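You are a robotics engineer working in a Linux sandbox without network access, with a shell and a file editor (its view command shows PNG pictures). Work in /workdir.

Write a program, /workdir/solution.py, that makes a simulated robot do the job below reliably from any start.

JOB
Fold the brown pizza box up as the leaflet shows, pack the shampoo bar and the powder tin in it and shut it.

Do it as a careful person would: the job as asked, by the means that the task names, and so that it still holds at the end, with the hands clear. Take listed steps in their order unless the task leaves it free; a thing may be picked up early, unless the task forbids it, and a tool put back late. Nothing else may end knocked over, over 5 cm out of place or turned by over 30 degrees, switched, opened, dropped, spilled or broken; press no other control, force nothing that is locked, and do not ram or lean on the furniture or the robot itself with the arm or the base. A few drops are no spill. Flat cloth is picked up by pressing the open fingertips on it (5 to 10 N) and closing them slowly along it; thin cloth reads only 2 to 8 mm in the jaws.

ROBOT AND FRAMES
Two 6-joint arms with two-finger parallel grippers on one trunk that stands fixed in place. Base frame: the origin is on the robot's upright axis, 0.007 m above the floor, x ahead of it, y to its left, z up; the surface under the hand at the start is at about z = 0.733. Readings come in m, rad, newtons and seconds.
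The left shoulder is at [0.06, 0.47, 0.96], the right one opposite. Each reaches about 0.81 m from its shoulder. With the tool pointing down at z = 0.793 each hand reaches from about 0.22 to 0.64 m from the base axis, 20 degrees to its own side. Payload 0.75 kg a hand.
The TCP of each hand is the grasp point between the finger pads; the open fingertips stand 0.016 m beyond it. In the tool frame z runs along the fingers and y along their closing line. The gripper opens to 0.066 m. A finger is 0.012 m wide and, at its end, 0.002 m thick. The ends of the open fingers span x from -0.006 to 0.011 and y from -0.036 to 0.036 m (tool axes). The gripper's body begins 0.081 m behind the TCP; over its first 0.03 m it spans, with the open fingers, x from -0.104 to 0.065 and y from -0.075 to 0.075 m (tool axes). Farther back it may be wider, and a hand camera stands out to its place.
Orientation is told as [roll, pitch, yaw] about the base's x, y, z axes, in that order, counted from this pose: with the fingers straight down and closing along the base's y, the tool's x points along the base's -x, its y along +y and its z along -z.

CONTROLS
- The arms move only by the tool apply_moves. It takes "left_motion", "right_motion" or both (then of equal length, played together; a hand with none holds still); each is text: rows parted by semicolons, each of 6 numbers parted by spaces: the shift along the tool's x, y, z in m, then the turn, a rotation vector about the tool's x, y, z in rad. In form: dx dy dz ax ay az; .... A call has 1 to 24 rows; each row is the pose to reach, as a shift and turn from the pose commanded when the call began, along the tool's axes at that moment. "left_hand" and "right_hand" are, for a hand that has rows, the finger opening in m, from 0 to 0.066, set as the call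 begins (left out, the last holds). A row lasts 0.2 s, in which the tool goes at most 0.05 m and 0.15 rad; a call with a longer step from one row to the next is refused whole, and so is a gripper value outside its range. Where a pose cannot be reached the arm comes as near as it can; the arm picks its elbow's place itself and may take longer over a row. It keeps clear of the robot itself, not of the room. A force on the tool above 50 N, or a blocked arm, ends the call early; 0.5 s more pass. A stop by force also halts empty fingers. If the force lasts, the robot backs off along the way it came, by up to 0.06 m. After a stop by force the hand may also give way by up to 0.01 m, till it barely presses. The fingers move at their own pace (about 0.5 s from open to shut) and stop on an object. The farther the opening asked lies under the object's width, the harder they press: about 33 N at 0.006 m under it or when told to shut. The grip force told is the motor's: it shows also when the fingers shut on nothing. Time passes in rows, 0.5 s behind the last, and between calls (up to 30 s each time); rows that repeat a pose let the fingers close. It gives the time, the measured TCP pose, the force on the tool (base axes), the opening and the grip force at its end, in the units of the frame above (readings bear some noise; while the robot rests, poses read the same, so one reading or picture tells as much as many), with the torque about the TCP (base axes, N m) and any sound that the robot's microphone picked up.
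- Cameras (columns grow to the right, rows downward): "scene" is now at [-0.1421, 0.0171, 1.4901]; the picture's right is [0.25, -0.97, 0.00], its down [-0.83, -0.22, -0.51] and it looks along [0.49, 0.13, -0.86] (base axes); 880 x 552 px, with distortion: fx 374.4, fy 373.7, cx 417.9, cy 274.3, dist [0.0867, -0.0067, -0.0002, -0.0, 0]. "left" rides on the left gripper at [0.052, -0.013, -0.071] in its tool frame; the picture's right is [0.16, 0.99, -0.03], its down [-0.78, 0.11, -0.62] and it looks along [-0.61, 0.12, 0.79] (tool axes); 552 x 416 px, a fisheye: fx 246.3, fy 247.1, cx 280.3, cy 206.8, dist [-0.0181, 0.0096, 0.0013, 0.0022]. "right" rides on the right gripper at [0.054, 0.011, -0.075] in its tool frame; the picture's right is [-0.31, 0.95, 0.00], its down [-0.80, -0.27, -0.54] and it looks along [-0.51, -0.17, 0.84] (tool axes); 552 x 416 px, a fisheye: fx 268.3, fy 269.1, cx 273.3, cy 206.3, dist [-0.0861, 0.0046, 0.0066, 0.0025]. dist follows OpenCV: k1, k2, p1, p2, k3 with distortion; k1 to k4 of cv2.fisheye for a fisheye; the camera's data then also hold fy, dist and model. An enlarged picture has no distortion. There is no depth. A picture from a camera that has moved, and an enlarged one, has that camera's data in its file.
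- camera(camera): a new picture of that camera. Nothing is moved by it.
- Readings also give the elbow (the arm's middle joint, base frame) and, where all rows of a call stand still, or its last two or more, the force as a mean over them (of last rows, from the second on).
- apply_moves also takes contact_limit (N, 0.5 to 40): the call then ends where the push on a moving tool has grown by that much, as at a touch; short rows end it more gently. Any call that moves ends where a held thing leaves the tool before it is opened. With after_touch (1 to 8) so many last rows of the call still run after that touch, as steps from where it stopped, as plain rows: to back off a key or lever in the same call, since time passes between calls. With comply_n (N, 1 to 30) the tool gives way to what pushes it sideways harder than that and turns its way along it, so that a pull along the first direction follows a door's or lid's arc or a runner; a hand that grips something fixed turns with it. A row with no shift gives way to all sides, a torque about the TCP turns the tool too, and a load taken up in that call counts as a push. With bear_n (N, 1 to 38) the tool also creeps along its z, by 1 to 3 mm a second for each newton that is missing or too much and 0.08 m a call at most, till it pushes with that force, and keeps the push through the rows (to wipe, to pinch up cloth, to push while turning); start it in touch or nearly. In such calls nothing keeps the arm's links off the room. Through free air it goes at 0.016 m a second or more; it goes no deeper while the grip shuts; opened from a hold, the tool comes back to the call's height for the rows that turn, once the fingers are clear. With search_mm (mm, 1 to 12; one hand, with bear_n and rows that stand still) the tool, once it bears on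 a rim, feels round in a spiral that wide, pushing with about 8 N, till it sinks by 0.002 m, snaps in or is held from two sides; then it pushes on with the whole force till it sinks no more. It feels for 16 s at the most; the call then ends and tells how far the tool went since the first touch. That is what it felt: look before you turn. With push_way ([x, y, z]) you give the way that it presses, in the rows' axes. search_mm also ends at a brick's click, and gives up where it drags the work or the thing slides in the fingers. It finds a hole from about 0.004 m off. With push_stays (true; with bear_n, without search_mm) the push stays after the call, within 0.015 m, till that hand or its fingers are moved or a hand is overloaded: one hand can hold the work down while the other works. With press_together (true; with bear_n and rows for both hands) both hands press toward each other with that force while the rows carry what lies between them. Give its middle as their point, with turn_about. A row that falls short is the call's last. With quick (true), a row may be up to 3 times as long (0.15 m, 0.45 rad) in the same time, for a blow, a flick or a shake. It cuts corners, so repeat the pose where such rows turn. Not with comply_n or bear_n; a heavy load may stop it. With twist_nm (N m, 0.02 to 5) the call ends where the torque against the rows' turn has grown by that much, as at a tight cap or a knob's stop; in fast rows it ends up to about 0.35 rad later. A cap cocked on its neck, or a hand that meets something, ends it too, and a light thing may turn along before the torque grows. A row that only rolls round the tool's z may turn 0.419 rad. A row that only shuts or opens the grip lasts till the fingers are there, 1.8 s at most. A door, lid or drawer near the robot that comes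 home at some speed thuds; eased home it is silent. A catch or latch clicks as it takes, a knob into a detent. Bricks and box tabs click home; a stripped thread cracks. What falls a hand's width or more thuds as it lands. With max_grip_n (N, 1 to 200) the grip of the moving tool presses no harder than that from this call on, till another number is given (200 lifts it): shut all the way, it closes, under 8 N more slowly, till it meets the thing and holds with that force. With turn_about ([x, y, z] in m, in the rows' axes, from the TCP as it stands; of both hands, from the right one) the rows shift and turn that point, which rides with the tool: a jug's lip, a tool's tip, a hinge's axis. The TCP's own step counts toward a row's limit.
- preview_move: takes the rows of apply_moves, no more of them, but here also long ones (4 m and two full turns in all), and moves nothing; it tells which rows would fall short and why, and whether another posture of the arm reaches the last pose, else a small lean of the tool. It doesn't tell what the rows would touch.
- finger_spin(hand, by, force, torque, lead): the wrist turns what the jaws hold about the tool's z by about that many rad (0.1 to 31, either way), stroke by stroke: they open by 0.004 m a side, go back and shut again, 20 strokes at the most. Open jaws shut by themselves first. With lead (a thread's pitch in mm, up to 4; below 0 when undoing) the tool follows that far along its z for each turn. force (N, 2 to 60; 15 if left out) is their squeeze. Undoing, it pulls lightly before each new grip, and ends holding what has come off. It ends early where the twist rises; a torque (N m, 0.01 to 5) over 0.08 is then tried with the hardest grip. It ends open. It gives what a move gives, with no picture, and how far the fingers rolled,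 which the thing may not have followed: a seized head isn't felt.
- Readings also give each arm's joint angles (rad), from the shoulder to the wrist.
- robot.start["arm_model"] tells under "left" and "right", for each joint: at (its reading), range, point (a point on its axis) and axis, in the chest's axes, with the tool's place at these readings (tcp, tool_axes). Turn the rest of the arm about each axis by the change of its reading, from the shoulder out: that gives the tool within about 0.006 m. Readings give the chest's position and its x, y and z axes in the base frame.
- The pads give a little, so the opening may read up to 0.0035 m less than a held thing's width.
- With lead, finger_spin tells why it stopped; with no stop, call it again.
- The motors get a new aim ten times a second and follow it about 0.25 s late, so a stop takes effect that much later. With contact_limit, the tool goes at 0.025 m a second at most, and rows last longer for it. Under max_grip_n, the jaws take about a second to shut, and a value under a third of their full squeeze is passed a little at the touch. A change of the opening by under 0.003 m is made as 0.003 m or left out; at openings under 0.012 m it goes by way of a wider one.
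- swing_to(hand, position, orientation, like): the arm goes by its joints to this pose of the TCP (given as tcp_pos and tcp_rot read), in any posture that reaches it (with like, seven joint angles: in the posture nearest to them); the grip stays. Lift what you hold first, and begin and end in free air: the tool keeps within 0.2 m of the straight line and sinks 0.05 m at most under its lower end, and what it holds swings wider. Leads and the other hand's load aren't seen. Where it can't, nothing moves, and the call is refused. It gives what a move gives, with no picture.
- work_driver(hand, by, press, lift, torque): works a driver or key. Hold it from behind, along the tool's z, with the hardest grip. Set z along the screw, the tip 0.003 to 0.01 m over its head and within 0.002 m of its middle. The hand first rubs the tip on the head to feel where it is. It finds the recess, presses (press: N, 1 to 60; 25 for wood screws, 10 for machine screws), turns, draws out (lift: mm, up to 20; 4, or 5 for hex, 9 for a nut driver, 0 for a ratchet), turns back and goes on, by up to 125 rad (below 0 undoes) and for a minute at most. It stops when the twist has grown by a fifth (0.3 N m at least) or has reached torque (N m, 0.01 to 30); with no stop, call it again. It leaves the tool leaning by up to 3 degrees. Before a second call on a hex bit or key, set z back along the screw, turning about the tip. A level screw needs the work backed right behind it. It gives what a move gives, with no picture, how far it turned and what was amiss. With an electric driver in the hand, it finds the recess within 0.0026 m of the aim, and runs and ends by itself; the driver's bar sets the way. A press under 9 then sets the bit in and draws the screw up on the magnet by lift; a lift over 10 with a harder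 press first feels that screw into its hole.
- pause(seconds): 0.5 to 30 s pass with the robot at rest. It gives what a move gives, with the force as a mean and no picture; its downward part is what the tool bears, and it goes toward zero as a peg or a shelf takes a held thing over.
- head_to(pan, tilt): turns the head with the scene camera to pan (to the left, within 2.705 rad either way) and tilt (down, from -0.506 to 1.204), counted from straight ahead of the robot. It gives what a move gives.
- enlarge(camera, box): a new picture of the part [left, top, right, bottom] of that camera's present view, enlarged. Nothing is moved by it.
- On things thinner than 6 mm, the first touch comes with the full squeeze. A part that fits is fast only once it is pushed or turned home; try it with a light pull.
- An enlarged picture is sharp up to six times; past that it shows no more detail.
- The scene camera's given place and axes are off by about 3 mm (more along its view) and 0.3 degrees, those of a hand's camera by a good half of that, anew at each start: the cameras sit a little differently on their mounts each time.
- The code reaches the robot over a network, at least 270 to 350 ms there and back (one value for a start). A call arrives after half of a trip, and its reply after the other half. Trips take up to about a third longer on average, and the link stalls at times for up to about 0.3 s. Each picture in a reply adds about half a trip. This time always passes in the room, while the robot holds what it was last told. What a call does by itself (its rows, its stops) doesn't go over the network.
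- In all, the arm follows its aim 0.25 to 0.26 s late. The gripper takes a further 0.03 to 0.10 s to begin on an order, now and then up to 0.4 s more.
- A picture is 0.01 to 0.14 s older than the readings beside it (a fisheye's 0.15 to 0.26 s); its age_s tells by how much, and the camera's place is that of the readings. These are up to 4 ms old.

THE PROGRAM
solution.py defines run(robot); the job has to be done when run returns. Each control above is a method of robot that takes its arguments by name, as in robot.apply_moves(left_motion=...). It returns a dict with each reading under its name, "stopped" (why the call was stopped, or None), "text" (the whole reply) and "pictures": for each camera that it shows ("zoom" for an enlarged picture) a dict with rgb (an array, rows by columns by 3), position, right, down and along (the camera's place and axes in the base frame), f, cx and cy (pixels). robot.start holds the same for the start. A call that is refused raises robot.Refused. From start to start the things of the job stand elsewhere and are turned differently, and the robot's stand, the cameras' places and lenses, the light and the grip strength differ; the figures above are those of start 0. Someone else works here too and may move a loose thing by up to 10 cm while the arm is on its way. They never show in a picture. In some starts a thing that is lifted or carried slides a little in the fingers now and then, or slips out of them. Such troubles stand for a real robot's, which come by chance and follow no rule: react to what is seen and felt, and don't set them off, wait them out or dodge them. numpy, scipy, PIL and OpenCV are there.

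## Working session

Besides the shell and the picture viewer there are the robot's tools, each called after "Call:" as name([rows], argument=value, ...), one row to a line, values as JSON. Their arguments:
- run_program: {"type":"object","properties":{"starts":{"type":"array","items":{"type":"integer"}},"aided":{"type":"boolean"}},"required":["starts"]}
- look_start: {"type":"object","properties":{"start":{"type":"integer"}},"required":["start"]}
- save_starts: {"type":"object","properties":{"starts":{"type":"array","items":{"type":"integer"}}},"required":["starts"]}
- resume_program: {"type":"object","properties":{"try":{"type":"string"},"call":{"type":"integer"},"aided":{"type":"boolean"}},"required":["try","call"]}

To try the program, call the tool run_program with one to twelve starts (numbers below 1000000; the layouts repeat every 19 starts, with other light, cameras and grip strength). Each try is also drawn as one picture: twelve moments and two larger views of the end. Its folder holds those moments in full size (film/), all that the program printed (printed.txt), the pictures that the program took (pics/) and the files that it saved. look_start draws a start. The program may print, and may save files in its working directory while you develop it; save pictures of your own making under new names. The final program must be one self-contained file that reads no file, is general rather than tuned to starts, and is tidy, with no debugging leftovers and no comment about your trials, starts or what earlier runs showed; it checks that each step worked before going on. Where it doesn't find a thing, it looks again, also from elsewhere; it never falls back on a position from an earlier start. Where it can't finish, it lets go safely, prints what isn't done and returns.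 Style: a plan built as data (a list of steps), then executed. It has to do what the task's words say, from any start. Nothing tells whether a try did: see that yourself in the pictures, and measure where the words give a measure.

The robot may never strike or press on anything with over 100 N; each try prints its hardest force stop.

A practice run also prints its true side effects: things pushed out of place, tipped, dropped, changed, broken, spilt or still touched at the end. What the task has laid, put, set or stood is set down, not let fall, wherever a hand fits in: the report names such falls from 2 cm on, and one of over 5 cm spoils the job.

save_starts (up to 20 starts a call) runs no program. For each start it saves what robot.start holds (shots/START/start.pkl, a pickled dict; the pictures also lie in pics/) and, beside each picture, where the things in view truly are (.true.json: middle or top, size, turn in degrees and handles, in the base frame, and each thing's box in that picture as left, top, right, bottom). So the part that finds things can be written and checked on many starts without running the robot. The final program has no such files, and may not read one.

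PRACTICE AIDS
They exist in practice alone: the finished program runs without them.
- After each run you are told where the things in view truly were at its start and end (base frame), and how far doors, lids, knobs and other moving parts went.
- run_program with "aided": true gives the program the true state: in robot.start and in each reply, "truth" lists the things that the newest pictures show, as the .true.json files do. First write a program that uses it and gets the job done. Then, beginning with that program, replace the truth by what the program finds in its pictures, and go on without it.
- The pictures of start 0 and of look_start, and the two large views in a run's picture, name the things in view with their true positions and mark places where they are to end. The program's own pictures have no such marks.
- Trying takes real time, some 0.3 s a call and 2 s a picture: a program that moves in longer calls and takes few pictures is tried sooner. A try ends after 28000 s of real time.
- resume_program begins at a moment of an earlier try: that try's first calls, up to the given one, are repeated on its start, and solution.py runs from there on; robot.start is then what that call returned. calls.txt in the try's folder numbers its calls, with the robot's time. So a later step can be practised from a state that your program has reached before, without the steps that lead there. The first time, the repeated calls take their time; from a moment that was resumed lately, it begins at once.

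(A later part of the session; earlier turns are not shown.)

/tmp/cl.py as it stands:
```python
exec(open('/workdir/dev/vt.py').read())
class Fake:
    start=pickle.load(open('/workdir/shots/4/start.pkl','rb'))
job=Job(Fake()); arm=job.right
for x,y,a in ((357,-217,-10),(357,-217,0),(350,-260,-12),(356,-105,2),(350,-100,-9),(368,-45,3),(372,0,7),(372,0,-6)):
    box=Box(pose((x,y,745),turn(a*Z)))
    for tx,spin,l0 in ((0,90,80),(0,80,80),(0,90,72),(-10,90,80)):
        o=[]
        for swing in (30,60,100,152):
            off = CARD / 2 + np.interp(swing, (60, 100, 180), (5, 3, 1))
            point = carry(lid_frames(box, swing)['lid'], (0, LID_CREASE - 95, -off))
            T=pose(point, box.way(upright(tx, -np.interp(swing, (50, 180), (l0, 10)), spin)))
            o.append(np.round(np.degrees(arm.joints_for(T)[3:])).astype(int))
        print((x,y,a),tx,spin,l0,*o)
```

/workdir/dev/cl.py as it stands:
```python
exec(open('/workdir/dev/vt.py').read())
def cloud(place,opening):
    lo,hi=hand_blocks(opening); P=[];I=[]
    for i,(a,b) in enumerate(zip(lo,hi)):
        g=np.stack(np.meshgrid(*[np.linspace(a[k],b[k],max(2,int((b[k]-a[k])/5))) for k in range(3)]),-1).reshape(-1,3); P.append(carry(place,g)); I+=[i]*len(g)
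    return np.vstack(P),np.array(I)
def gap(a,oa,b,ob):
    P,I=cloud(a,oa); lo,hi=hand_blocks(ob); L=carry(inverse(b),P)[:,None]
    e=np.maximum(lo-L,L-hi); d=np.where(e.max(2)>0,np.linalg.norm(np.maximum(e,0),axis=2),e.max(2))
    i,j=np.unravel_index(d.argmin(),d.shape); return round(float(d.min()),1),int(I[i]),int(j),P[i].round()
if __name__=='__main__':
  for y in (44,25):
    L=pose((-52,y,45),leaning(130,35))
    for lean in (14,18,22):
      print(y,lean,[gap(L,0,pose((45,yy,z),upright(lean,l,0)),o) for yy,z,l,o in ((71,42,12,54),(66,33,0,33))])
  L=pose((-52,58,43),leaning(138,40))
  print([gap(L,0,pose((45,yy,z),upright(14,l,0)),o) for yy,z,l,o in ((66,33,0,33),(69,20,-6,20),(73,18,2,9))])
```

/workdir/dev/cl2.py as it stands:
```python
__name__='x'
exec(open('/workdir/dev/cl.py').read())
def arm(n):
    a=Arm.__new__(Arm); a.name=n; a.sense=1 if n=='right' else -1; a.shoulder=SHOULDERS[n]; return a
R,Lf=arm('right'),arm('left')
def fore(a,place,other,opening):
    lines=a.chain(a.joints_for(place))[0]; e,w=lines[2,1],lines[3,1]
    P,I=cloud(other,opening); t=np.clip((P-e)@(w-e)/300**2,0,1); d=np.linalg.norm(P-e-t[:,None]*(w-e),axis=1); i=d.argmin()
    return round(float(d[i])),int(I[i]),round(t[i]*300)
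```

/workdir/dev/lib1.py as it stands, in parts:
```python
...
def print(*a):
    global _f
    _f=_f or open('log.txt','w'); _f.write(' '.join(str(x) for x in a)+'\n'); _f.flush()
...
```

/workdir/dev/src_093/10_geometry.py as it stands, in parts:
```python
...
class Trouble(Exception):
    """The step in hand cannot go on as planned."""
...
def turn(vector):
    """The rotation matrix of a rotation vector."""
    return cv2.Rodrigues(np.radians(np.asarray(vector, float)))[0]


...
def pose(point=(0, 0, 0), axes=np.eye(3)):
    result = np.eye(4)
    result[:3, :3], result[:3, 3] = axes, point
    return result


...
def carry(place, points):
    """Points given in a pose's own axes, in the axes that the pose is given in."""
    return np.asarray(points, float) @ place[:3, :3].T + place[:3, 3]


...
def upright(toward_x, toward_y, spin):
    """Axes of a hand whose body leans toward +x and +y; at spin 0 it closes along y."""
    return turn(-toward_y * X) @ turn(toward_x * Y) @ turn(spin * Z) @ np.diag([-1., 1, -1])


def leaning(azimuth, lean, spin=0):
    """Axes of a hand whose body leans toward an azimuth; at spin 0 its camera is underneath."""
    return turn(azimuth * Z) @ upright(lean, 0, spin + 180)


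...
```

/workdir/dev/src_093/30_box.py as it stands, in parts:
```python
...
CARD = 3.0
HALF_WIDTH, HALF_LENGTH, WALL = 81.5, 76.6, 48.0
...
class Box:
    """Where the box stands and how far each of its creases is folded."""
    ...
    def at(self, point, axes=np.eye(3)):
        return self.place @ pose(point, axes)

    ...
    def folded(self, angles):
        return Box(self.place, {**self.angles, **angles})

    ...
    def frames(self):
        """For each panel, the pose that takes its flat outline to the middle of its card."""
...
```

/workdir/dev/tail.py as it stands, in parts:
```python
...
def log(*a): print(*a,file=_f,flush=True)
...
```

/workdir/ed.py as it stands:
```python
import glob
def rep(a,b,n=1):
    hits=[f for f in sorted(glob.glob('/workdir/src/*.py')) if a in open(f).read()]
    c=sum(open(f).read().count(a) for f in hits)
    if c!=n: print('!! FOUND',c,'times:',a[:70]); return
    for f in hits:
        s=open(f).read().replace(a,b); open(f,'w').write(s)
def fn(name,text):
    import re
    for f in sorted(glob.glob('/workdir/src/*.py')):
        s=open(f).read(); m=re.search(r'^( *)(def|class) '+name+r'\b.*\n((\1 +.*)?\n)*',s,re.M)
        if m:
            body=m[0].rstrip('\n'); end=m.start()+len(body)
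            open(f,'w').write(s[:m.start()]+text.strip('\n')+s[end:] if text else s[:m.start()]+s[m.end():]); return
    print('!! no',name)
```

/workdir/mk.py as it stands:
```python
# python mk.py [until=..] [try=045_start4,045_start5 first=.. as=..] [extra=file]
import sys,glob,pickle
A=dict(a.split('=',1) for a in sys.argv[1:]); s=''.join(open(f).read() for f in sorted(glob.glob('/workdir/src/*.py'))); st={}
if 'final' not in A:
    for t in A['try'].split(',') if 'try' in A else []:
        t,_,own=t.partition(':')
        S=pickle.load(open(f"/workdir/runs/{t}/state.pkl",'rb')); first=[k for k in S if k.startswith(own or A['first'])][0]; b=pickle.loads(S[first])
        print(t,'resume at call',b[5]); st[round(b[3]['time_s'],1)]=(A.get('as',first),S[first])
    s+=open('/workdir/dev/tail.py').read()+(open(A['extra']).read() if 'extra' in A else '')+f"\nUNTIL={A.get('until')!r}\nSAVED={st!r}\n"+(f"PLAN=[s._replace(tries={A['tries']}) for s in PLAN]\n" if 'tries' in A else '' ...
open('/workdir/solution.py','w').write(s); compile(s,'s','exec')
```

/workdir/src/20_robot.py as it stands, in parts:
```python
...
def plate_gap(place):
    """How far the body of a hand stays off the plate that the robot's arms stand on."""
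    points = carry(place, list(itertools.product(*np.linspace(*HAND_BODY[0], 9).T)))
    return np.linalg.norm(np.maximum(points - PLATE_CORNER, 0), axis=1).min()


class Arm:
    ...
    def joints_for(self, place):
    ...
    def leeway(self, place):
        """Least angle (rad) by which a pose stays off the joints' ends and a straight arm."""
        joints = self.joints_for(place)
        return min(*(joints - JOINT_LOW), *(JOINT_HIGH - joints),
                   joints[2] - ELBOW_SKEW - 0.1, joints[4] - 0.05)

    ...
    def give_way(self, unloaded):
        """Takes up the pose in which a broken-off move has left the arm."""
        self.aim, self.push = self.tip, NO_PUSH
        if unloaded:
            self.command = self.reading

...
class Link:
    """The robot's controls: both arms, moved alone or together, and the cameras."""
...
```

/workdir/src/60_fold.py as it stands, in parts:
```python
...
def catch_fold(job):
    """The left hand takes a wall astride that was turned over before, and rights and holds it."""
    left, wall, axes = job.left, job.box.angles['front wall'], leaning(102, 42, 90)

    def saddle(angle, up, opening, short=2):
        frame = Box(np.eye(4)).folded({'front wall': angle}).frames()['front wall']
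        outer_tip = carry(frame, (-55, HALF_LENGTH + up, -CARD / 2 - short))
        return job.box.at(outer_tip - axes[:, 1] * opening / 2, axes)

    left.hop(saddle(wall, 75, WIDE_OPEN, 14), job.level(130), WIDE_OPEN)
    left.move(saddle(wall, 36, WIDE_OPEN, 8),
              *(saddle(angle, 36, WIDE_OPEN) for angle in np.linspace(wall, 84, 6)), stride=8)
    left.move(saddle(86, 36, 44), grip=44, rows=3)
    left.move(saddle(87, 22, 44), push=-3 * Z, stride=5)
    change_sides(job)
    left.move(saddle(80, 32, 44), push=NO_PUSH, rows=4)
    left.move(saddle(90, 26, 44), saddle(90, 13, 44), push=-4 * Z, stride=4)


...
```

```bash
cd /workdir && cat > /tmp/c.py <<'E'
exec(open('/workdir/dev/cl2.py').read())
B=[Box(pose((x,y,z),turn(hd*Z))) for x,y,z,hd in ((362,-188,733,0),(363,-203,747,-11),(380,-200,733,8))]
for az,lean,spin in itertools.product((105,115,125),(28,34),(80,95,110)):
        axes=leaning(az,lean,spin); o=[]
        for b in B:
            def saddle(angle, up, opening, short=2):
                frame = Box(np.eye(4)).folded({'front wall': angle}).frames()['front wall']
                outer_tip = carry(frame, (-62, HALF_LENGTH + up, -CARD / 2 - short))
                return b.at(outer_tip - np.sign(spin)*axes[:, 1] * opening / 2, axes)
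            t=saddle(90,22,44); o.append((round(min(Lf.leeway(t),Lf.leeway(saddle(45,75,66,14))),2),round(Lf.joints_for(t)[5],1)))
        Rs=[(b.at((45,yy,zz),upright(14,l,0)),o) for yy,zz,l,o in ((71,80,12,54),(71,42,12,54))]+[(b.at((-81.5,-13,zz),upright(0,-22,-90)),44) for zz in (13,)]
        print(az,lean,spin,(-44*axes[:,1]).round(),'plate',round(plate_gap(t)),'hh',[gap(t,44,r,o)[0] for r,o in Rs],'lee',np.array(o).T.ravel())
E
python /tmp/c.py
```

```text
105 28 80 [  3. -39.  20.] plate 66 hh [-5.8, 1.1, 22.3] lee [0.29 0.25 0.2  1.2  0.8  1.4 ]
105 28 95 [ 14. -36.  21.] plate 56 hh [-2.1, 4.2, 19.3] lee [0.29 0.24 0.2  1.4  1.1  1.7 ]
105 28 110 [ 24. -31.  19.] plate 49 hh [-2.7, -4.6, 21.8] lee [0.29 0.24 0.21 1.7  1.4  1.9 ]
105 34 80 [  2. -37.  24.] plate 63 hh [5.4, 5.1, 29.5] lee [0.31 0.31 0.27 1.1  0.7  1.4 ]
105 34 95 [ 13. -34.  25.] plate 51 hh [6.7, 7.9, 27.5] lee [0.32 0.3  0.27 1.3  1.   1.7 ]
105 34 110 [ 23. -29.  23.] plate 43 hh [-0.1, -0.2, 30.3] lee [0.32 0.3  0.27 1.6  1.2  1.9 ]
115 28 80 [  9. -38.  20.] plate 51 hh [4.1, 6.1, 17.9] lee [0.29 0.27 0.19 1.5  1.1  1.7 ]
115 28 95 [ 20. -33.  21.] plate 42 hh [10.8, 12.7, 18.1] lee [0.29 0.26 0.2  1.7  1.4  1.9 ]
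115 28 110 [ 29. -27.  19.] plate 39 hh [-2.7, -4.2, 25.7] lee [0.3  0.27 0.21 2.   1.6  2.2 ]
115 34 80 [  8. -36.  24.] plate 46 hh [16.3, 13.9, 24.5] lee [0.29 0.33 0.26 1.5  1.   1.8 ]
115 34 95 [ 19. -31.  25.] plate 36 hh [15.7, 18.7, 25.9] lee [0.28 0.32 0.26 1.7  1.3  2.  ]
115 34 110 [ 28. -25.  23.] plate 31 hh [1.6, 2.2, 32.5] lee [0.28 0.32 0.27 2.   1.5  2.3 ]
125 28 80 [ 16. -36.  20.] plate 37 hh [14.8, 14.7, 15.0] lee [0.28 0.27 0.17 1.8  1.4  2.  ]
125 28 95 [ 25. -30.  21.] plate 32 hh [9.3, 10.0, 18.3] lee [0.29 0.27 0.18 2.   1.6  2.2 ]
125 28 110 [ 33. -21.  19.] plate 31 hh [-0.5, -1.7, 23.8] lee [0.3  0.28 0.2  2.3  1.9  2.5 ]
125 34 80 [ 14. -34.  24.] plate 31 hh [28.6, 27.0, 20.6] lee [0.32 0.33 0.23 1.9  1.4  2.1 ]
125 34 95 [ 24. -28.  25.] plate 24 hh [15.6, 19.2, 25.3] lee [0.31 0.33 0.24 2.2  1.6  2.4 ]
125 34 110 [ 32. -19.  23.] plate 22 hh [5.2, 6.6, 32.4] lee [0.29 0.34 0.26 2.4  1.9  2.6 ]
```

```bash
cd /workdir && cat > dev/e39.py <<'E'
import sys; sys.path.insert(0,'/workdir')
from ed import *
rep("leaning(102, 42, 90)","leaning(120, 35, 84)")
rep("opening, short=2):","opening, short=3):")
rep("(-55, HALF_LENGTH + up,","(-62, HALF_LENGTH + up,")
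rep("saddle(87, 22, 44)","saddle(87, 26, 44)")
rep("saddle(80, 32, 44)","saddle(80, 36, 44)")
rep("saddle(90, 26, 44), saddle(90, 13, 44)","saddle(90, 30, 44), saddle(90, 18, 44)")
E
python dev/e39.py; cat > dev/x_lock.py <<'E'

_play=Link.play; CH={'n':0,'plan':None,'in':None}
def play(s,*strokes,**k):
    _play(s,*strokes,**k)
    if CH['plan'] is None:
        g=np.random.default_rng(int(s.robot.start['pictures']['scene']['rgb'].sum()))
        CH['plan']=[('turn_over',int(g.integers(4,19))) if g.random()<.4 else ('lock_front',int(g.integers(4,14))),('lock_front',int(g.integers(10,14)))]
    f=sys._getframe(1); names=[]
    while f: names.append(f.f_code.co_name); f=f.f_back
    if CH['plan'] and CH['plan'][0][0] in names:
        CH['n']+=1
        if CH['n']>=CH['plan'][0][1]:
            log('X chaos',CH['plan'].pop(0)); CH['n']=0
            for st in strokes: st.arm.give_way(unloaded=True)
            raise Trouble('X')
Link.play=play
E
python mk.py extra=dev/x_lock.py; for s in 126 127 136; do grep -B3 -A1 "STOP.*force\|STOP.*N" runs/101_start$s/log.txt | sed "s, r\[[^]]*\],,g" | cut -c1-190; echo; done
```

```text
m211 raise_side:6/pry:22 r [-98 -2.2 3.1] e[0.7 -0.1 0.1] w48.3 F[1 2 11]
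m212 raise_side:6/pry:26 r [-90 -1.1 17.1] e[2.5 1 -2.1] w39.1 F[-10 -8 21] ns=80
m213 raise_side:6/pry:29 r [-93.5 -1.4 17.2] e[-2.5 0.7 3.5] w34.2 F[-5 -5 14] ns=73
m214 raise_side:6/pry:33 r [-91.8 -1.1 16.3] e[-1.2 1 2.9] w39.1 F[-2 -1 -1] ns=58 box[416 -196 738 -177] STOP stopped in row 2 (right hand): the force on the tool passed its limit at 50 N (
m215 let_go:22/ease_off:2 r [-90.4 -0.2 27 ] e[1.4 0.9 0.5] w38.8 F[5 4 -5] ns=55 box[417 -196 743 -177]

m583 crease_wing:15/bend_over:22 r [-47.6 -206.3 7.7] e[-0.9 0.3 -0.3] w17.3 F[-10 -6 25] nwi=158
X chaos
m584 crease_wing:15/bend_over:26 r [-47.8 -206.3 8 ] e[0.7 0.3 -1.1] w18.4 F[-7 -5 38] nwi=155
m585 crease_wing:15/bend_over:26 r [-50.8 -206.2 11 ] e[0.5 0.3 0.3] w23.7 F[-1 -1 1] nwi=138 STOP stopped in row 2 (right hand): the force on the tool passed its limit at 58 N (the reading
m586 let_go:22/ease_off:2 r [-47.7 -205.1 22.8] e[3.1 1.1 -0.3] w21.6 F[4 3 -4] lid=2 nwi=91 box[357 -41 735 -171]

m224 <lambda>:0/slide_box:9 r [86.5 -33 63.9] e[-2 2 -4.1] w49.6 F[-6 -3 1]
L225 pic51 err[-0.6  2.5 -0.4]  like 0.97 cpu0.1
m226 <lambda>:0/slide_box:9 r [89.1 -31.8 31.5] e[0.6 3.2 18.5] w47.3 F[-16 -5 28]
m227 <lambda>:0/slide_box:9 r [90.1 -31.6 27.2] e[8.6 3.4 14.2] w36.0 F[0 -1 -1] box[413 -245 735 -178] STOP stopped in row 2 (right hand): the force on the tool passed its limit at 50 N (th
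m228 let_go:22/ease_off:2 r [91.9 -29.9 34.4] e[1.8 1.7 4 ] w36.0 F[6 2 -5]
```

Call:
run_program(starts=[115,134,133,135,112,129,132,136], aided=true)

```text
start 115: the program ran to its end; ended at 1653 s after 848 calls; force stops 0; side effects: none; picture: runs/103_start115/film.png
truly, at the start (base frame, m): brown pizza box middle [0.339, -0.315, 0.747], turned 152.0 degrees; shampoo bar middle [0.501, -0.033, 0.759], turned 137.0 degrees; brown pizza box inside top [0.338, -0.317, 0.749], turned 152.0 degrees; powder tin middle [0.408, -0.048, 0.759], turned 92.0 degrees; brown pizza box back wall middle [0.292, -0.404, 0.747], turned to -0.0 degrees (shut 90.0, open 0.0); brown pizza box right back ear middle [0.199, -0.355, 0.747], turned to 0.0 degrees (shut 90.0, open 0.0); brown pizza box left back ear middle [0.386, -0.453, 0.747], turned to 0.0 degrees (shut 90.0, open 0.0); brown pizza box right side middle [0.246, -0.266, 0.747], turned to -0.0 degrees (shut 90.0, open 0.0); brown pizza box left side middle [0.433, -0.364, 0.747], turned to -0.0 degrees (shut 90.0, open 0.0); brown pizza box lid middle [0.248, -0.489, 0.747], turned to 0.0 degrees (shut 90.0, open 0.0); brown pizza box front wall middle [0.386, -0.226, 0.747], turned to -0.0 degrees (shut 90.0, open 0.0); brown pizza box right lid wing middle [0.162, -0.447, 0.747], turned to 0.0 degrees (shut 90.0, open 0.0); brown pizza box left lid wing middle [0.331, -0.536, 0.747], turned to 0.0 degrees (shut 90.0, open 0.0); brown pizza box wall top middle [0.399, -0.202, 0.747], turned to -0.0 degrees (shut 90.0, open 0.0); brown pizza box right front ear middle [0.293, -0.175, 0.747], turned to -0.0 degrees (shut 90.0, open 0.0); brown pizza box left front ear middle [0.48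, -0.273, 0.747], turned to -0.0 degrees (shut 90.0, open 0.0)
truly, at the end (base frame, m): brown pizza box middle [0.355, -0.157, 0.747], turned 174.0 degrees; shampoo bar middle [0.333, -0.15, 0.759], turned 83.0 degrees; brown pizza box inside top [0.355, -0.159, 0.749], turned 174.0 degrees; powder tin middle [0.382, -0.195, 0.758], turned 82.0 degrees; brown pizza box back wall middle [0.347, -0.234, 0.772], turned to 87.5 degrees (shut 90.0, open 0.0); brown pizza box right back ear middle [0.294, -0.225, 0.771], turned to 89.4 degrees (shut 90.0, open 0.0); brown pizza box left back ear middle [0.402, -0.236, 0.771], turned to 89.4 degrees (shut 90.0, open 0.0); brown pizza box lid middle [0.354, -0.164, 0.793], turned to 94.4 degrees (shut 90.0, open 0.0); leaflet middle [0.646, -0.349, 0.879], turned -111.0 degrees; brown pizza box right lid wing middle [0.279, -0.154, 0.775], turned to 91.6 degrees (shut 90.0, open 0.0); brown pizza box right side middle [0.274, -0.149, 0.772], turned to 89.8 degrees (shut 90.0, open 0.0); brown pizza box left lid wing middle [0.431, -0.169, 0.775], turned to 91.6 degrees (shut 90.0, open 0.0)
truly, parts that move: brown pizza box back wall turns from 90 (shut) to 0 (open) degrees: -0 at the start, -2.5 to 90.6 on the way, 87.5 at the end; brown pizza box right back ear turns from 90 (shut) to 0 (open) degrees: 0 at the start, -13.7 to 154.6 on the way, 89.4 at the end; brown pizza box left back ear turns from 90 (shut) to 0 (open) degrees: 0 at the start, -19.5 to 153.4 on the way, 89.4 at the end; brown pizza box right side turns from 90 (shut) to 0 (open) degrees: -0 at the start, -0 to 141.3 on the way, 89.8 at the end; brown pizza box left side turns from 90 (shut) to 0 (open) degrees: -0 at the start, -0 to 143.5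 on the way, 89.8 at the end; brown pizza box lid turns from 90 (shut) to 0 (open) degrees: 0 at the start, -0.4 to 94.4 on the way, 94.4 at the end; brown pizza box front wall turns from 90 (shut) to 0 (open) degrees: -0 at the start, -2.1 to 90.6 on the way, 89.4 at the end; brown pizza box right lid wing turns from 90 (shut) to 0 (open) degrees: 0 at the start, 0 to 166.9 on the way, 91.6 at the end
Trying to roll and lock the front wall: X.
Trying to roll and lock the front wall: X.
Trying to fold the far wing: the right hand did not get where it was sent.
The box is folded, packed and shut.

start 134: the program ran to its end; ended at 1800 s after 869 calls; force stops 0; side effects: none; picture: runs/103_start134/film.png
truly, at the start (base frame, m): brown pizza box middle [0.339, -0.315, 0.747], turned 152.0 degrees; shampoo bar middle [0.501, -0.033, 0.759], turned 137.0 degrees; brown pizza box inside top [0.338, -0.317, 0.749], turned 152.0 degrees; powder tin middle [0.408, -0.048, 0.759], turned 92.0 degrees; brown pizza box left back ear middle [0.386, -0.453, 0.747], turned to 0.0 degrees (shut 90.0, open 0.0); brown pizza box left side middle [0.433, -0.364, 0.747], turned to -0.0 degrees (shut 90.0, open 0.0); brown pizza box back wall middle [0.292, -0.404, 0.747], turned to -0.0 degrees (shut 90.0, open 0.0); brown pizza box left lid wing middle [0.331, -0.536, 0.747], turned to 0.0 degrees (shut 90.0, open 0.0); brown pizza box lid middle [0.248, -0.489, 0.747], turned to 0.0 degrees (shut 90.0, open 0.0); brown pizza box left front ear middle [0.48, -0.273, 0.747], turned to -0.0 degrees (shut 90.0, open 0.0); brown pizza box front wall middle [0.386, -0.226, 0.747], turned to -0.0 degrees (shut 90.0, open 0.0); brown pizza box right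 back ear middle [0.199, -0.355, 0.747], turned to 0.0 degrees (shut 90.0, open 0.0); brown pizza box right side middle [0.246, -0.266, 0.747], turned to -0.0 degrees (shut 90.0, open 0.0); leaflet middle [0.645, -0.35, 0.879], turned -111.0 degrees; brown pizza box wall top middle [0.399, -0.202, 0.747], turned to -0.0 degrees (shut 90.0, open 0.0); brown pizza box right lid wing middle [0.162, -0.447, 0.747], turned to 0.0 degrees (shut 90.0, open 0.0)
truly, at the end (base frame, m): brown pizza box middle [0.375, -0.197, 0.747], turned 168.0 degrees; shampoo bar middle [0.356, -0.176, 0.759], turned 77.0 degrees; brown pizza box inside top [0.375, -0.198, 0.749], turned 168.0 degrees; powder tin middle [0.41, -0.217, 0.758], turned 98.0 degrees; brown pizza box back wall middle [0.359, -0.272, 0.772], turned to 87.5 degrees (shut 90.0, open 0.0); brown pizza box right back ear middle [0.307, -0.257, 0.772], turned to 89.7 degrees (shut 90.0, open 0.0); brown pizza box left back ear middle [0.414, -0.28, 0.772], turned to 89.7 degrees (shut 90.0, open 0.0); brown pizza box lid middle [0.374, -0.203, 0.794], turned to 93.6 degrees (shut 90.0, open 0.0); brown pizza box right lid wing middle [0.299, -0.185, 0.776], turned to 90.7 degrees (shut 90.0, open 0.0); brown pizza box left lid wing middle [0.448, -0.216, 0.776], turned to 94.6 degrees (shut 90.0, open 0.0); brown pizza box right side middle [0.295, -0.18, 0.772], turned to 89.4 degrees (shut 90.0, open 0.0); brown pizza box left side middle [0.455, -0.213, 0.772], turned to 89.4 degrees (shut 90.0, open 0.0); leaflet middle [0.648, -0.35, 0.879], turned -111.0 degrees
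truly, parts that move: brown pizza box left back ear turns from 90 (shut) to 0 (open) degrees: 0 at the start, -34.7 to 153.9 on the way, 89.7 at the end; brown pizza box left side turns from 90 (shut) to 0 (open) degrees: -0 at the start, -0 to 148.8 on the way, 89.4 at the end; brown pizza box back wall turns from 90 (shut) to 0 (open) degrees: -0 at the start, -2.2 to 90.5 on the way, 87.5 at the end; brown pizza box left lid wing turns from 90 (shut) to 0 (open) degrees: 0 at the start, 0 to 165.1 on the way, 94.6 at the end; brown pizza box lid turns from 90 (shut) to 0 (open) degrees: 0 at the start, -0.2 to 93.6 on the way, 93.6 at the end; brown pizza box left front ear turns from 90 (shut) to 0 (open) degrees: -0 at the start, -34.7 to 153 on the way, 89.6 at the end; brown pizza box front wall turns from 90 (shut) to 0 (open) degrees: -0 at the start, -3.3 to 90.6 on the way, 89.6 at the end; brown pizza box right back ear turns from 90 (shut) to 0 (open) degrees: 0 at the start, -11.3 to 153.3 on the way, 89.7 at the end
Trying to roll and lock the front wall: X.
Trying to roll and lock the front wall: the wall has slipped from the left hand.
Trying to roll and lock the front wall: X.
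Trying to crease the far wing: the check did not pass.
The box is folded, packed and shut.

start 133: the program ran to its end; ended at 1047 s after 545 calls; force stops 0; side effects: none; picture: runs/103_start133/film.png
truly, at the start (base frame, m): brown pizza box middle [0.433, -0.114, 0.735], turned 138.0 degrees; shampoo bar middle [0.553, 0.135, 0.748], turned -179.0 degrees; brown pizza box inside top [0.432, -0.115, 0.736], turned 138.0 degrees; powder tin middle [0.465, 0.15, 0.747], turned 108.0 degrees; brown pizza box back wall middle [0.366, -0.189, 0.735], turned to -0.0 degrees (shut 90.0, open 0.0); brown pizza box lid middle [0.303, -0.261, 0.735], turned to 0.0 degrees (shut 90.0, open 0.0); brown pizza box left back ear middle [0.445, -0.258, 0.735], turned to 0.0 degrees (shut 90.0, open 0.0); brown pizza box right back ear middle [0.287, -0.119, 0.735], turned to 0.0 degrees (shut 90.0, open 0.0); brown pizza box left lid wing middle [0.372, -0.326, 0.735], turned to 0.0 degrees (shut 90.0, open 0.0); brown pizza box right lid wing middle [0.229, -0.2, 0.735], turned to 0.0 degrees (shut 90.0, open 0.0); brown pizza box left side middle [0.512, -0.184, 0.735], turned to -0.0 degrees (shut 90.0, open 0.0); brown pizza box right side middle [0.354, -0.043, 0.735], turned to -0.0 degrees (shut 90.0, open 0.0); brown pizza box lid flap middle [0.242, -0.329, 0.735], turned to 0.0 degrees (shut 90.0, open 0.0); brown pizza box front wall middle [0.5, -0.038, 0.735], turned to -0.0 degrees (shut 90.0, open 0.0); brown pizza box left front ear middle [0.58, -0.107, 0.735], turned to -0.0 degrees (shut 90.0, open 0.0); brown pizza box wall top middle [0.518, -0.018, 0.735], turned to -0.0 degrees (shut 90.0, open 0.0)
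truly, at the end (base frame, m): brown pizza box middle [0.364, -0.226, 0.735], turned -179.0 degrees; shampoo bar middle [0.553, 0.135, 0.748], turned -179.0 degrees; brown pizza box inside top [0.364, -0.228, 0.736], turned -179.0 degrees; powder tin middle [0.465, 0.15, 0.747], turned 108.0 degrees; brown pizza box right lid wing middle [0.274, -0.428, 0.735], turned to 0.3 degrees (shut 90.0, open 0.0); brown pizza box lid flap middle [0.371, -0.513, 0.735], turned to 0.1 degrees (shut 90.0, open 0.0); brown pizza box lid middle [0.369, -0.422, 0.735], turned to 0.0 degrees (shut 90.0, open 0.0); brown pizza box right back ear middle [0.307, -0.305, 0.763], turned to 79.8 degrees (shut 90.0, open 0.0); brown pizza box left lid wing middle [0.464, -0.423, 0.735], turned to 0.2 degrees (shut 90.0, open 0.0); brown pizza box back wall middle [0.367, -0.327, 0.735], turned to -0.0 degrees (shut 90.0, open 0.0); brown pizza box left back ear middle [0.424, -0.303, 0.762], turned to 80.3 degrees (shut 90.0, open 0.0); brown pizza box right side middle [0.279, -0.228, 0.758], turned to 80.4 degrees (shut 90.0, open 0.0); brown pizza box left side middle [0.449, -0.224, 0.759], turned to 82.3 degrees (shut 90.0, open 0.0); brown pizza box right front ear middle [0.306, -0.149, 0.763], turned to 80.1 degrees (shut 90.0, open 0.0)
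truly, parts that move: brown pizza box back wall turns from 90 (shut) to 0 (open) degrees: -0 at the start, -2.5 to 1.1 on the way, -0 at the end; brown pizza box lid turns from 90 (shut) to 0 (open) degrees: 0 at the start, -0.1 to 1.4 on the way, 0 at the end; brown pizza box left back ear turns from 90 (shut) to 0 (open) degrees: 0 at the start, -33.3 to 155.1 on the way, 80.3 at the end; brown pizza box right back ear turns from 90 (shut) to 0 (open) degrees: 0 at the start, -15 to 153.8 on the way, 79.8 at the end; brown pizza box left lid wing turns from 90 (shut) to 0 (open) degrees: 0 at the start, 0 to 0.2 on the way, 0.2 at the end; brown pizza box right lid wing turns from 90 (shut) to 0 (open) degrees: 0 at the start, 0 to 0.4 on the way, 0.3 at the end; brown pizza box left side turns from 90 (shut) to 0 (open) degrees: -0 at the start, -0 to 148.5 on the way, 82.3 at the end; brown pizza box right side turns from 90 (shut) to 0 (open) degrees: -0 at the start, -0 to 142 on the way, 80.4 at the end
Trying to roll and lock the front wall: X.
Trying to roll and lock the front wall: the wall has slipped from the left hand.
Trying to roll and lock the front wall: the wall has slipped from the left hand.
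Trying to roll and lock the front wall: the wall has slipped from the left hand.
Not done: roll and lock the front wall; raise the back wall; fold the near wing; fold the far wing; crease the far wing; crease the near wing; raise the back wall anew; fold the flap; see that the front wall holds; pack the bar; pack the tin; crease the lid; shut the lid.

start 135: the program ran to its end; ended at 1493 s after 791 calls; force stops 0; side effects: none; picture: runs/103_start135/film.png
truly, at the start (base frame, m): brown pizza box middle [0.41, -0.067, 0.741], turned 177.0 degrees; shampoo bar middle [0.423, 0.24, 0.754], turned 81.0 degrees; brown pizza box inside top [0.41, -0.069, 0.742], turned 177.0 degrees; powder tin middle [0.528, 0.192, 0.752], turned -56.0 degrees; goods tray middle [0.478, 0.224, 0.745], turned -106.0 degrees; brown pizza box right back ear middle [0.299, -0.161, 0.741], turned to 0.0 degrees (shut 90.0, open 0.0); brown pizza box right side middle [0.304, -0.061, 0.741], turned to -0.0 degrees (shut 90.0, open 0.0); brown pizza box back wall middle [0.404, -0.167, 0.741], turned to -0.0 degrees (shut 90.0, open 0.0); brown pizza box right lid wing middle [0.304, -0.26, 0.741], turned to 0.0 degrees (shut 90.0, open 0.0); brown pizza box lid middle [0.399, -0.263, 0.741], turned to 0.0 degrees (shut 90.0, open 0.0); laundry tub middle [0.564, 0.444, 0.783], turned -90.0 degrees; brown pizza box right front ear middle [0.31, 0.041, 0.741], turned to -0.0 degrees (shut 90.0, open 0.0); brown pizza box front wall middle [0.416, 0.034, 0.741], turned to -0.0 degrees (shut 90.0, open 0.0); brown pizza box inner wall middle [0.419, 0.088, 0.741], turned to 0.0 degrees (shut 90.0, open 0.0); brown pizza box left back ear middle [0.51, -0.173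, 0.741], turned to 0.0 degrees (shut 90.0, open 0.0); brown pizza box left side middle [0.515, -0.073, 0.741], turned to -0.0 degrees (shut 90.0, open 0.0)
truly, at the end (base frame, m): brown pizza box middle [0.369, -0.236, 0.741], turned -178.0 degrees; shampoo bar middle [0.423, 0.24, 0.754], turned 81.0 degrees; brown pizza box inside top [0.369, -0.238, 0.742], turned -178.0 degrees; powder tin middle [0.528, 0.192, 0.752], turned -56.0 degrees; brown pizza box lid flap middle [0.378, -0.515, 0.798], turned to -4.8 degrees (shut 90.0, open 0.0); brown pizza box right lid wing middle [0.299, -0.428, 0.79], turned to 92.7 degrees (shut 90.0, open 0.0); brown pizza box lid middle [0.375, -0.428, 0.771], turned to 7.6 degrees (shut 90.0, open 0.0); brown pizza box left lid wing middle [0.451, -0.423, 0.79], turned to 94.1 degrees (shut 90.0, open 0.0); brown pizza box right back ear middle [0.311, -0.316, 0.77], turned to 79.3 degrees (shut 90.0, open 0.0); brown pizza box back wall middle [0.372, -0.336, 0.745], turned to 10.3 degrees (shut 90.0, open 0.0); brown pizza box left back ear middle [0.431, -0.312, 0.768], turned to 79.8 degrees (shut 90.0, open 0.0); brown pizza box right side middle [0.282, -0.239, 0.764], turned to 76.8 degrees (shut 90.0, open 0.0); laundry tub middle [0.564, 0.444, 0.783], turned -90.0 degrees; checked towel middle [0.588, 0.465, 0.766], its own corners [[0.5, 0.453, 0.744], [0.562, 0.376, 0.755], [0.712, 0.522, 0.809], [0.506, 0.431, 0.802]], 18% lying open; brown pizza box left side middle [0.455, -0.233, 0.764], turned to 80.8 degrees (shut 90.0, open 0.0); brown pizza box right front ear middle [0.308, -0.159, 0.771], turned to 79.4 degrees (shut 90.0, open 0.0)
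truly, parts that move: brown pizza box right back ear turns from 90 (shut) to 0 (open) degrees: 0 at the start, -9.4 to 153.3 on the way, 79.3 at the end; brown pizza box right side turns from 90 (shut) to 0 (open) degrees: -0 at the start, -0 to 139.6 on the way, 76.8 at the end; brown pizza box back wall turns from 90 (shut) to 0 (open) degrees: -0 at the start, -2.5 to 90.6 on the way, 10.3 at the end; brown pizza box right lid wing turns from 90 (shut) to 0 (open) degrees: 0 at the start, 0 to 168.5 on the way, 92.7 at the end; brown pizza box lid turns from 90 (shut) to 0 (open) degrees: 0 at the start, -0.3 to 32.4 on the way, 7.6 at the end; brown pizza box right front ear turns from 90 (shut) to 0 (open) degrees: -0 at the start, -9.5 to 148.9 on the way, 79.4 at the end; brown pizza box front wall turns from 90 (shut) to 0 (open) degrees: -0 at the start, -2.8 to 90.7 on the way, 13.8 at the end; brown pizza box inner wall turns from 90 (shut) to 0 (open) degrees: 0 at the start, 0 to 116.2 on the way, 55.4 at the end
Trying to roll and lock the front wall: X.
Trying to roll and lock the front wall: X.
Trying to crease the far wing: the check did not pass.
Trying to raise the back wall anew: the box is not to be made out.
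Trying to raise the back wall anew: the card is not between the fingers.
Trying to raise the back wall anew: the card is not between the fingers.
Trying to raise the back wall anew: the card is not between the fingers.
Not done: raise the back wall anew; fold the flap; see that the front wall holds; pack the bar; pack the tin; crease the lid; shut the lid.

start 112: the program ran to its end; ended at 1557 s after 786 calls; force stops 0; side effects: none; picture: runs/103_start112/film.png
truly, at the start (base frame, m): brown pizza box middle [0.448, -0.227, 0.737], turned -152.0 degrees; shampoo bar middle [0.377, 0.07, 0.75], turned -54.0 degrees; brown pizza box inside top [0.448, -0.229, 0.738], turned -152.0 degrees; powder tin middle [0.473, 0.06, 0.749], turned 175.0 degrees; goods tray middle [0.421, 0.056, 0.741], turned -95.0 degrees; brown pizza box inner wall middle [0.375, -0.09, 0.737], turned to 0.0 degrees (shut 90.0, open 0.0); brown pizza box right back ear middle [0.401, -0.365, 0.737], turned to 0.0 degrees (shut 90.0, open 0.0); brown pizza box wall top middle [0.388, -0.114, 0.737], turned to -0.0 degrees (shut 90.0, open 0.0); brown pizza box back wall middle [0.495, -0.316, 0.737], turned to -0.0 degrees (shut 90.0, open 0.0); brown pizza box right side middle [0.354, -0.276, 0.737], turned to -0.0 degrees (shut 90.0, open 0.0); brown pizza box front wall middle [0.401, -0.138, 0.737], turned to -0.0 degrees (shut 90.0, open 0.0); brown pizza box right lid wing middle [0.456, -0.448, 0.737], turned to 0.0 degrees (shut 90.0, open 0.0); brown pizza box left front ear middle [0.493, -0.087, 0.737], turned to -0.0 degrees (shut 90.0, open 0.0); brown pizza box lid middle [0.539, -0.401, 0.737], turned to 0.0 degrees (shut 90.0, open 0.0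); brown pizza box right front ear middle [0.307, -0.186, 0.737], turned to -0.0 degrees (shut 90.0, open 0.0); brown pizza box left back ear middle [0.588, -0.267, 0.737], turned to 0.0 degrees (shut 90.0, open 0.0)
truly, at the end (base frame, m): brown pizza box middle [0.374, -0.123, 0.737], turned -180.0 degrees; shampoo bar middle [0.353, -0.112, 0.749], turned -89.0 degrees; brown pizza box inside top [0.374, -0.125, 0.738], turned -180.0 degrees; powder tin middle [0.411, -0.142, 0.748], turned 114.0 degrees; brown pizza box right back ear middle [0.32, -0.197, 0.761], turned to 89.4 degrees (shut 90.0, open 0.0); brown pizza box back wall middle [0.375, -0.201, 0.761], turned to 87.5 degrees (shut 90.0, open 0.0); brown pizza box left back ear middle [0.429, -0.197, 0.761], turned to 89.4 degrees (shut 90.0, open 0.0); checked towel middle [0.613, 0.347, 0.766], its own corners [[0.53, 0.32, 0.74], [0.596, 0.255, 0.752], [0.736, 0.432, 0.81], [0.549, 0.301, 0.779]], 18% lying open; laundry tub middle [0.594, 0.321, 0.78], turned -85.0 degrees
truly, parts that move: brown pizza box inner wall turns from 90 (shut) to 0 (open) degrees: 0 at the start, 0 to 110 on the way, 84.5 at the end; brown pizza box right back ear turns from 90 (shut) to 0 (open) degrees: 0 at the start, -18.6 to 153.8 on the way, 89.4 at the end; brown pizza box wall top turns from 90 (shut) to 0 (open) degrees: -0 at the start, -0.1 to 97.9 on the way, 94.6 at the end; brown pizza box back wall turns from 90 (shut) to 0 (open) degrees: -0 at the start, -2 to 90.6 on the way, 87.5 at the end; brown pizza box right side turns from 90 (shut) to 0 (open) degrees: -0 at the start, -0 to 143.2 on the way, 89.8 at the end; brown pizza box front wall turns from 90 (shut) to 0 (open) degrees: -0 at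 the start, -1.3 to 90.9 on the way, 89.4 at the end; brown pizza box right lid wing turns from 90 (shut) to 0 (open) degrees: 0 at the start, 0 to 167.6 on the way, 91.8 at the end; brown pizza box left front ear turns from 90 (shut) to 0 (open) degrees: -0 at the start, -16.7 to 152.6 on the way, 89.6 at the end
Trying to roll and lock the front wall: X.
Trying to roll and lock the front wall: X.
The box is folded, packed and shut.

start 129: the program ran to its end; ended at 1684 s after 807 calls; force stops 0; side effects: none; picture: runs/103_start129/film.png
truly, at the start (base frame, m): brown pizza box middle [0.413, -0.088, 0.733], turned -178.0 degrees; shampoo bar middle [0.458, 0.24, 0.745], turned 7.0 degrees; brown pizza box inside top [0.413, -0.09, 0.734], turned -178.0 degrees; powder tin middle [0.378, 0.234, 0.746], turned 151.0 degrees; brown pizza box inner wall middle [0.408, 0.067, 0.733], turned to 0.0 degrees (shut 90.0, open 0.0); goods tray middle [0.425, 0.244, 0.737], turned 74.0 degrees; brown pizza box wall top middle [0.409, 0.04, 0.733], turned to -0.0 degrees (shut 90.0, open 0.0); brown pizza box right front ear middle [0.304, 0.011, 0.733], turned to -0.0 degrees (shut 90.0, open 0.0); brown pizza box front wall middle [0.41, 0.013, 0.733], turned to -0.0 degrees (shut 90.0, open 0.0); brown pizza box right side middle [0.308, -0.091, 0.733], turned to -0.0 degrees (shut 90.0, open 0.0); brown pizza box right back ear middle [0.311, -0.192, 0.733], turned to 0.0 degrees (shut 90.0, open 0.0); brown pizza box back wall middle [0.417, -0.189, 0.733], turned to -0.0 degrees (shut 90.0, open 0.0); brown pizza box left front ear middle [0.515, 0.018, 0.733], turned to -0.0 degrees (shut 90.0, open 0.0); brown pizza box right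 lid wing middle [0.325, -0.29, 0.733], turned to 0.0 degrees (shut 90.0, open 0.0); brown pizza box lid middle [0.42, -0.284, 0.733], turned to 0.0 degrees (shut 90.0, open 0.0); brown pizza box left side middle [0.519, -0.084, 0.733], turned to -0.0 degrees (shut 90.0, open 0.0)
truly, at the end (base frame, m): brown pizza box middle [0.372, -0.045, 0.733], turned -177.0 degrees; brown pizza box inside top [0.372, -0.047, 0.734], turned -177.0 degrees; powder tin middle [0.407, -0.077, 0.745], turned 141.0 degrees; laundry tub middle [0.598, 0.442, 0.774], turned -90.0 degrees; checked towel middle [0.62, 0.464, 0.764], its own corners [[0.514, 0.451, 0.736], [0.585, 0.367, 0.742], [0.751, 0.558, 0.817], [0.548, 0.432, 0.803]], 18% lying open; goods tray middle [0.425, 0.244, 0.737], turned 74.0 degrees
truly, parts that move: brown pizza box inner wall turns from 90 (shut) to 0 (open) degrees: 0 at the start, 0 to 108.8 on the way, 84.7 at the end; brown pizza box wall top turns from 90 (shut) to 0 (open) degrees: -0 at the start, -0 to 98.4 on the way, 94.5 at the end; brown pizza box right front ear turns from 90 (shut) to 0 (open) degrees: -0 at the start, -21.5 to 149.3 on the way, 89.6 at the end; brown pizza box front wall turns from 90 (shut) to 0 (open) degrees: -0 at the start, -1.4 to 90.9 on the way, 89.4 at the end; brown pizza box right side turns from 90 (shut) to 0 (open) degrees: -0 at the start, -0 to 143.4 on the way, 89.7 at the end; brown pizza box right back ear turns from 90 (shut) to 0 (open) degrees: 0 at the start, -21.4 to 153.7 on the way, 89.4 at the end; brown pizza box back wall turns from 90 (shut) to 0 (open) degrees: -0 at the start, -2.9 to 90.5 on the way, 87.5 at the end; brown pizza box left front ear turns from 90 (shut) to 0 (open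) degrees: -0 at the start, -13.6 to 152.9 on the way, 89.6 at the end
Trying to roll and lock the front wall: X.
Trying to roll and lock the front wall: X.
Trying to pack the tin: the tin is no longer where it was.
The box is folded, packed and shut.

start 132: the program ran to its end; ended at 1118 s after 569 calls; force stops 0; side effects: none; picture: runs/103_start132/film.png
truly, at the start (base frame, m): brown pizza box middle [0.345, -0.057, 0.734], turned -154.0 degrees; shampoo bar middle [0.299, 0.353, 0.747], turned -17.0 degrees; brown pizza box inside top [0.346, -0.059, 0.736], turned -154.0 degrees; powder tin middle [0.415, 0.307, 0.747], turned 126.0 degrees; brown pizza box right side middle [0.25, -0.103, 0.734], turned to -0.0 degrees (shut 90.0, open 0.0); brown pizza box front wall middle [0.301, 0.034, 0.734], turned to -0.0 degrees (shut 90.0, open 0.0); brown pizza box right front ear middle [0.206, -0.011, 0.734], turned to -0.0 degrees (shut 90.0, open 0.0); brown pizza box wall top middle [0.289, 0.058, 0.734], turned to -0.0 degrees (shut 90.0, open 0.0); goods tray middle [0.35, 0.326, 0.739], turned -100.0 degrees; brown pizza box inner wall middle [0.278, 0.083, 0.734], turned to 0.0 degrees (shut 90.0, open 0.0); brown pizza box back wall middle [0.389, -0.148, 0.734], turned to -0.0 degrees (shut 90.0, open 0.0); brown pizza box right back ear middle [0.294, -0.193, 0.734], turned to 0.0 degrees (shut 90.0, open 0.0); brown pizza box left side middle [0.44, -0.011, 0.734], turned to -0.0 degrees (shut 90.0, open 0.0); brown pizza box left front ear middle [0.395, 0.081, 0.734], turned to -0.0 degrees (shut 90.0, open 0.0); brown pizza box left back ear middle [0.484, -0.101, 0.734], turned to 0.0 degrees (shut 90.0, open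 0.0); brown pizza box lid middle [0.431, -0.234, 0.734], turned to 0.0 degrees (shut 90.0, open 0.0)
truly, at the end (base frame, m): brown pizza box middle [0.373, -0.225, 0.734], turned -174.0 degrees; shampoo bar middle [0.299, 0.353, 0.747], turned -17.0 degrees; brown pizza box inside top [0.374, -0.227, 0.736], turned -174.0 degrees; powder tin middle [0.415, 0.307, 0.747], turned 126.0 degrees; brown pizza box right lid wing middle [0.3, -0.434, 0.734], turned to 0.1 degrees (shut 90.0, open 0.0); brown pizza box lid flap middle [0.405, -0.511, 0.734], turned to 0.2 degrees (shut 90.0, open 0.0); brown pizza box lid middle [0.395, -0.421, 0.734], turned to 0.0 degrees (shut 90.0, open 0.0); brown pizza box right back ear middle [0.322, -0.309, 0.763], turned to 80.2 degrees (shut 90.0, open 0.0); laundry tub middle [0.483, 0.549, 0.774], turned -77.0 degrees; checked towel middle [0.5, 0.581, 0.764], its own corners [[0.415, 0.548, 0.737], [0.496, 0.474, 0.749], [0.605, 0.696, 0.824], [0.437, 0.527, 0.798]], 17% lying open; goods tray middle [0.35, 0.326, 0.739], turned -100.0 degrees; brown pizza box back wall middle [0.384, -0.326, 0.734], turned to -0.0 degrees (shut 90.0, open 0.0); brown pizza box left lid wing middle [0.49, -0.413, 0.734], turned to 0.2 degrees (shut 90.0, open 0.0); brown pizza box left back ear middle [0.441, -0.296, 0.763], turned to 80.7 degrees (shut 90.0, open 0.0); brown pizza box right side middle [0.287, -0.235, 0.758], turned to 77.6 degrees (shut 90.0, open 0.0); brown pizza box left side middle [0.459, -0.216, 0.758], turned to 79.0 degrees (shut 90.0, open 0.0)
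truly, parts that move: brown pizza box right side turns from 90 (shut) to 0 (open) degrees: -0 at the start, -0 to 141.9 on the way, 77.6 at the end; brown pizza box front wall turns from 90 (shut) to 0 (open) degrees: -0 at the start, -1.9 to 90.7 on the way, 39 at the end; brown pizza box right front ear turns from 90 (shut) to 0 (open) degrees: -0 at the start, -15.7 to 149.3 on the way, 79.9 at the end; brown pizza box wall top turns from 90 (shut) to 0 (open) degrees: -0 at the start, -0 to 103.1 on the way, 60.7 at the end; brown pizza box inner wall turns from 90 (shut) to 0 (open) degrees: 0 at the start, -0.1 to 13.3 on the way, 0 at the end; brown pizza box back wall turns from 90 (shut) to 0 (open) degrees: -0 at the start, -2.4 to 0.8 on the way, -0 at the end; brown pizza box right back ear turns from 90 (shut) to 0 (open) degrees: 0 at the start, -15.6 to 154.3 on the way, 80.2 at the end; brown pizza box left side turns from 90 (shut) to 0 (open) degrees: -0 at the start, -0 to 142.9 on the way, 79 at the end
Trying to roll and lock the front wall: X.
Trying to roll and lock the front wall: the wall has slipped from the left hand.
Trying to roll and lock the front wall: the wall has slipped from the left hand.
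Trying to roll and lock the front wall: the wall has slipped from the left hand.
Not done: roll and lock the front wall; raise the back wall; fold the near wing; fold the far wing; crease the far wing; crease the near wing; raise the back wall anew; fold the flap; see that the front wall holds; pack the bar; pack the tin; crease the lid; shut the lid.

start 136: the program ran to its end; ended at 1422 s after 695 calls; force stops 0; side effects: none; picture: runs/103_start136/film.png
truly, at the start (base frame, m): brown pizza box middle [0.338, -0.251, 0.735], turned 169.0 degrees; shampoo bar middle [0.469, 0.029, 0.747], turned -21.0 degrees; brown pizza box inside top [0.338, -0.253, 0.736], turned 169.0 degrees; powder tin middle [0.381, -0.008, 0.746], turned -105.0 degrees; goods tray middle [0.431, 0.026, 0.739], turned 106.0 degrees; brown pizza box inner wall middle [0.368, -0.099, 0.735], turned to 0.0 degrees (shut 90.0, open 0.0); leaflet middle [0.622, -0.367, 0.866], turned -82.0 degrees; brown pizza box left lid wing middle [0.394, -0.465, 0.735], turned to 0.0 degrees (shut 90.0, open 0.0); brown pizza box left back ear middle [0.423, -0.37, 0.735], turned to 0.0 degrees (shut 90.0, open 0.0); brown pizza box wall top middle [0.363, -0.126, 0.735], turned to -0.0 degrees (shut 90.0, open 0.0); brown pizza box lid middle [0.301, -0.444, 0.735], turned to 0.0 degrees (shut 90.0, open 0.0); brown pizza box back wall middle [0.319, -0.35, 0.735], turned to -0.0 degrees (shut 90.0, open 0.0); brown pizza box front wall middle [0.358, -0.152, 0.735], turned to -0.0 degrees (shut 90.0, open 0.0); brown pizza box right front ear middle [0.255, -0.131, 0.735], turned to -0.0 degrees (shut 90.0, open 0.0); brown pizza box left side middle [0.442, -0.272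, 0.735], turned to -0.0 degrees (shut 90.0, open 0.0); brown pizza box lid flap middle [0.283, -0.533, 0.735], turned to 0.0 degrees (shut 90.0, open 0.0)
truly, at the end (base frame, m): brown pizza box middle [0.355, -0.159, 0.735], turned -176.0 degrees; shampoo bar middle [0.335, -0.149, 0.746], turned -89.0 degrees; brown pizza box inside top [0.355, -0.161, 0.736], turned -176.0 degrees; powder tin middle [0.392, -0.172, 0.746], turned -71.0 degrees; brown pizza box right back ear middle [0.306, -0.237, 0.759], turned to 89.4 degrees (shut 90.0, open 0.0); brown pizza box back wall middle [0.361, -0.237, 0.759], turned to 87.5 degrees (shut 90.0, open 0.0); brown pizza box left back ear middle [0.415, -0.229, 0.759], turned to 89.4 degrees (shut 90.0, open 0.0); leaflet middle [0.623, -0.366, 0.866], turned -82.0 degrees; brown pizza box lid middle [0.356, -0.166, 0.779], turned to 95.1 degrees (shut 90.0, open 0.0); brown pizza box right lid wing middle [0.279, -0.17, 0.761], turned to 89.7 degrees (shut 90.0, open 0.0); brown pizza box right side middle [0.274, -0.165, 0.759], turned to 89.7 degrees (shut 90.0, open 0.0); checked towel middle [0.585, 0.288, 0.763], its own corners [[0.5, 0.272, 0.738], [0.553, 0.192, 0.755], [0.714, 0.371, 0.819], [0.537, 0.242, 0.776]], 17% lying open; laundry tub middle [0.561, 0.265, 0.774], turned -91.0 degrees
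truly, parts that move: brown pizza box inner wall turns from 90 (shut) to 0 (open) degrees: 0 at the start, 0 to 107 on the way, 86.2 at the end; brown pizza box left lid wing turns from 90 (shut) to 0 (open) degrees: 0 at the start, -0.2 to 166.8 on the way, 92.2 at the end; brown pizza box left back ear turns from 90 (shut) to 0 (open) degrees: 0 at the start, -25.4 to 154.2 on the way, 89.4 at the end; brown pizza box wall top turns from 90 (shut) to 0 (open) degrees: -0 at the start, -0.1 to 98 on the way, 93 at the end; brown pizza box lid turns from 90 (shut) to 0 (open) degrees: 0 at the start, -0.2 to 95.1 on the way, 95.1 at the end; brown pizza box back wall turns from 90 (shut) to 0 (open) degrees: -0 at the start, -2.3 to 90.5 on the way, 87.5 at the end; brown pizza box front wall turns from 90 (shut) to 0 (open) degrees: -0 at the start, -4.1 to 90.8 on the way, 89.4 at the end; brown pizza box right front ear turns from 90 (shut) to 0 (open) degrees: -0 at the start, -4.9 to 148.5 on the way, 89.6 at the end
The box is folded, packed and shut.
```

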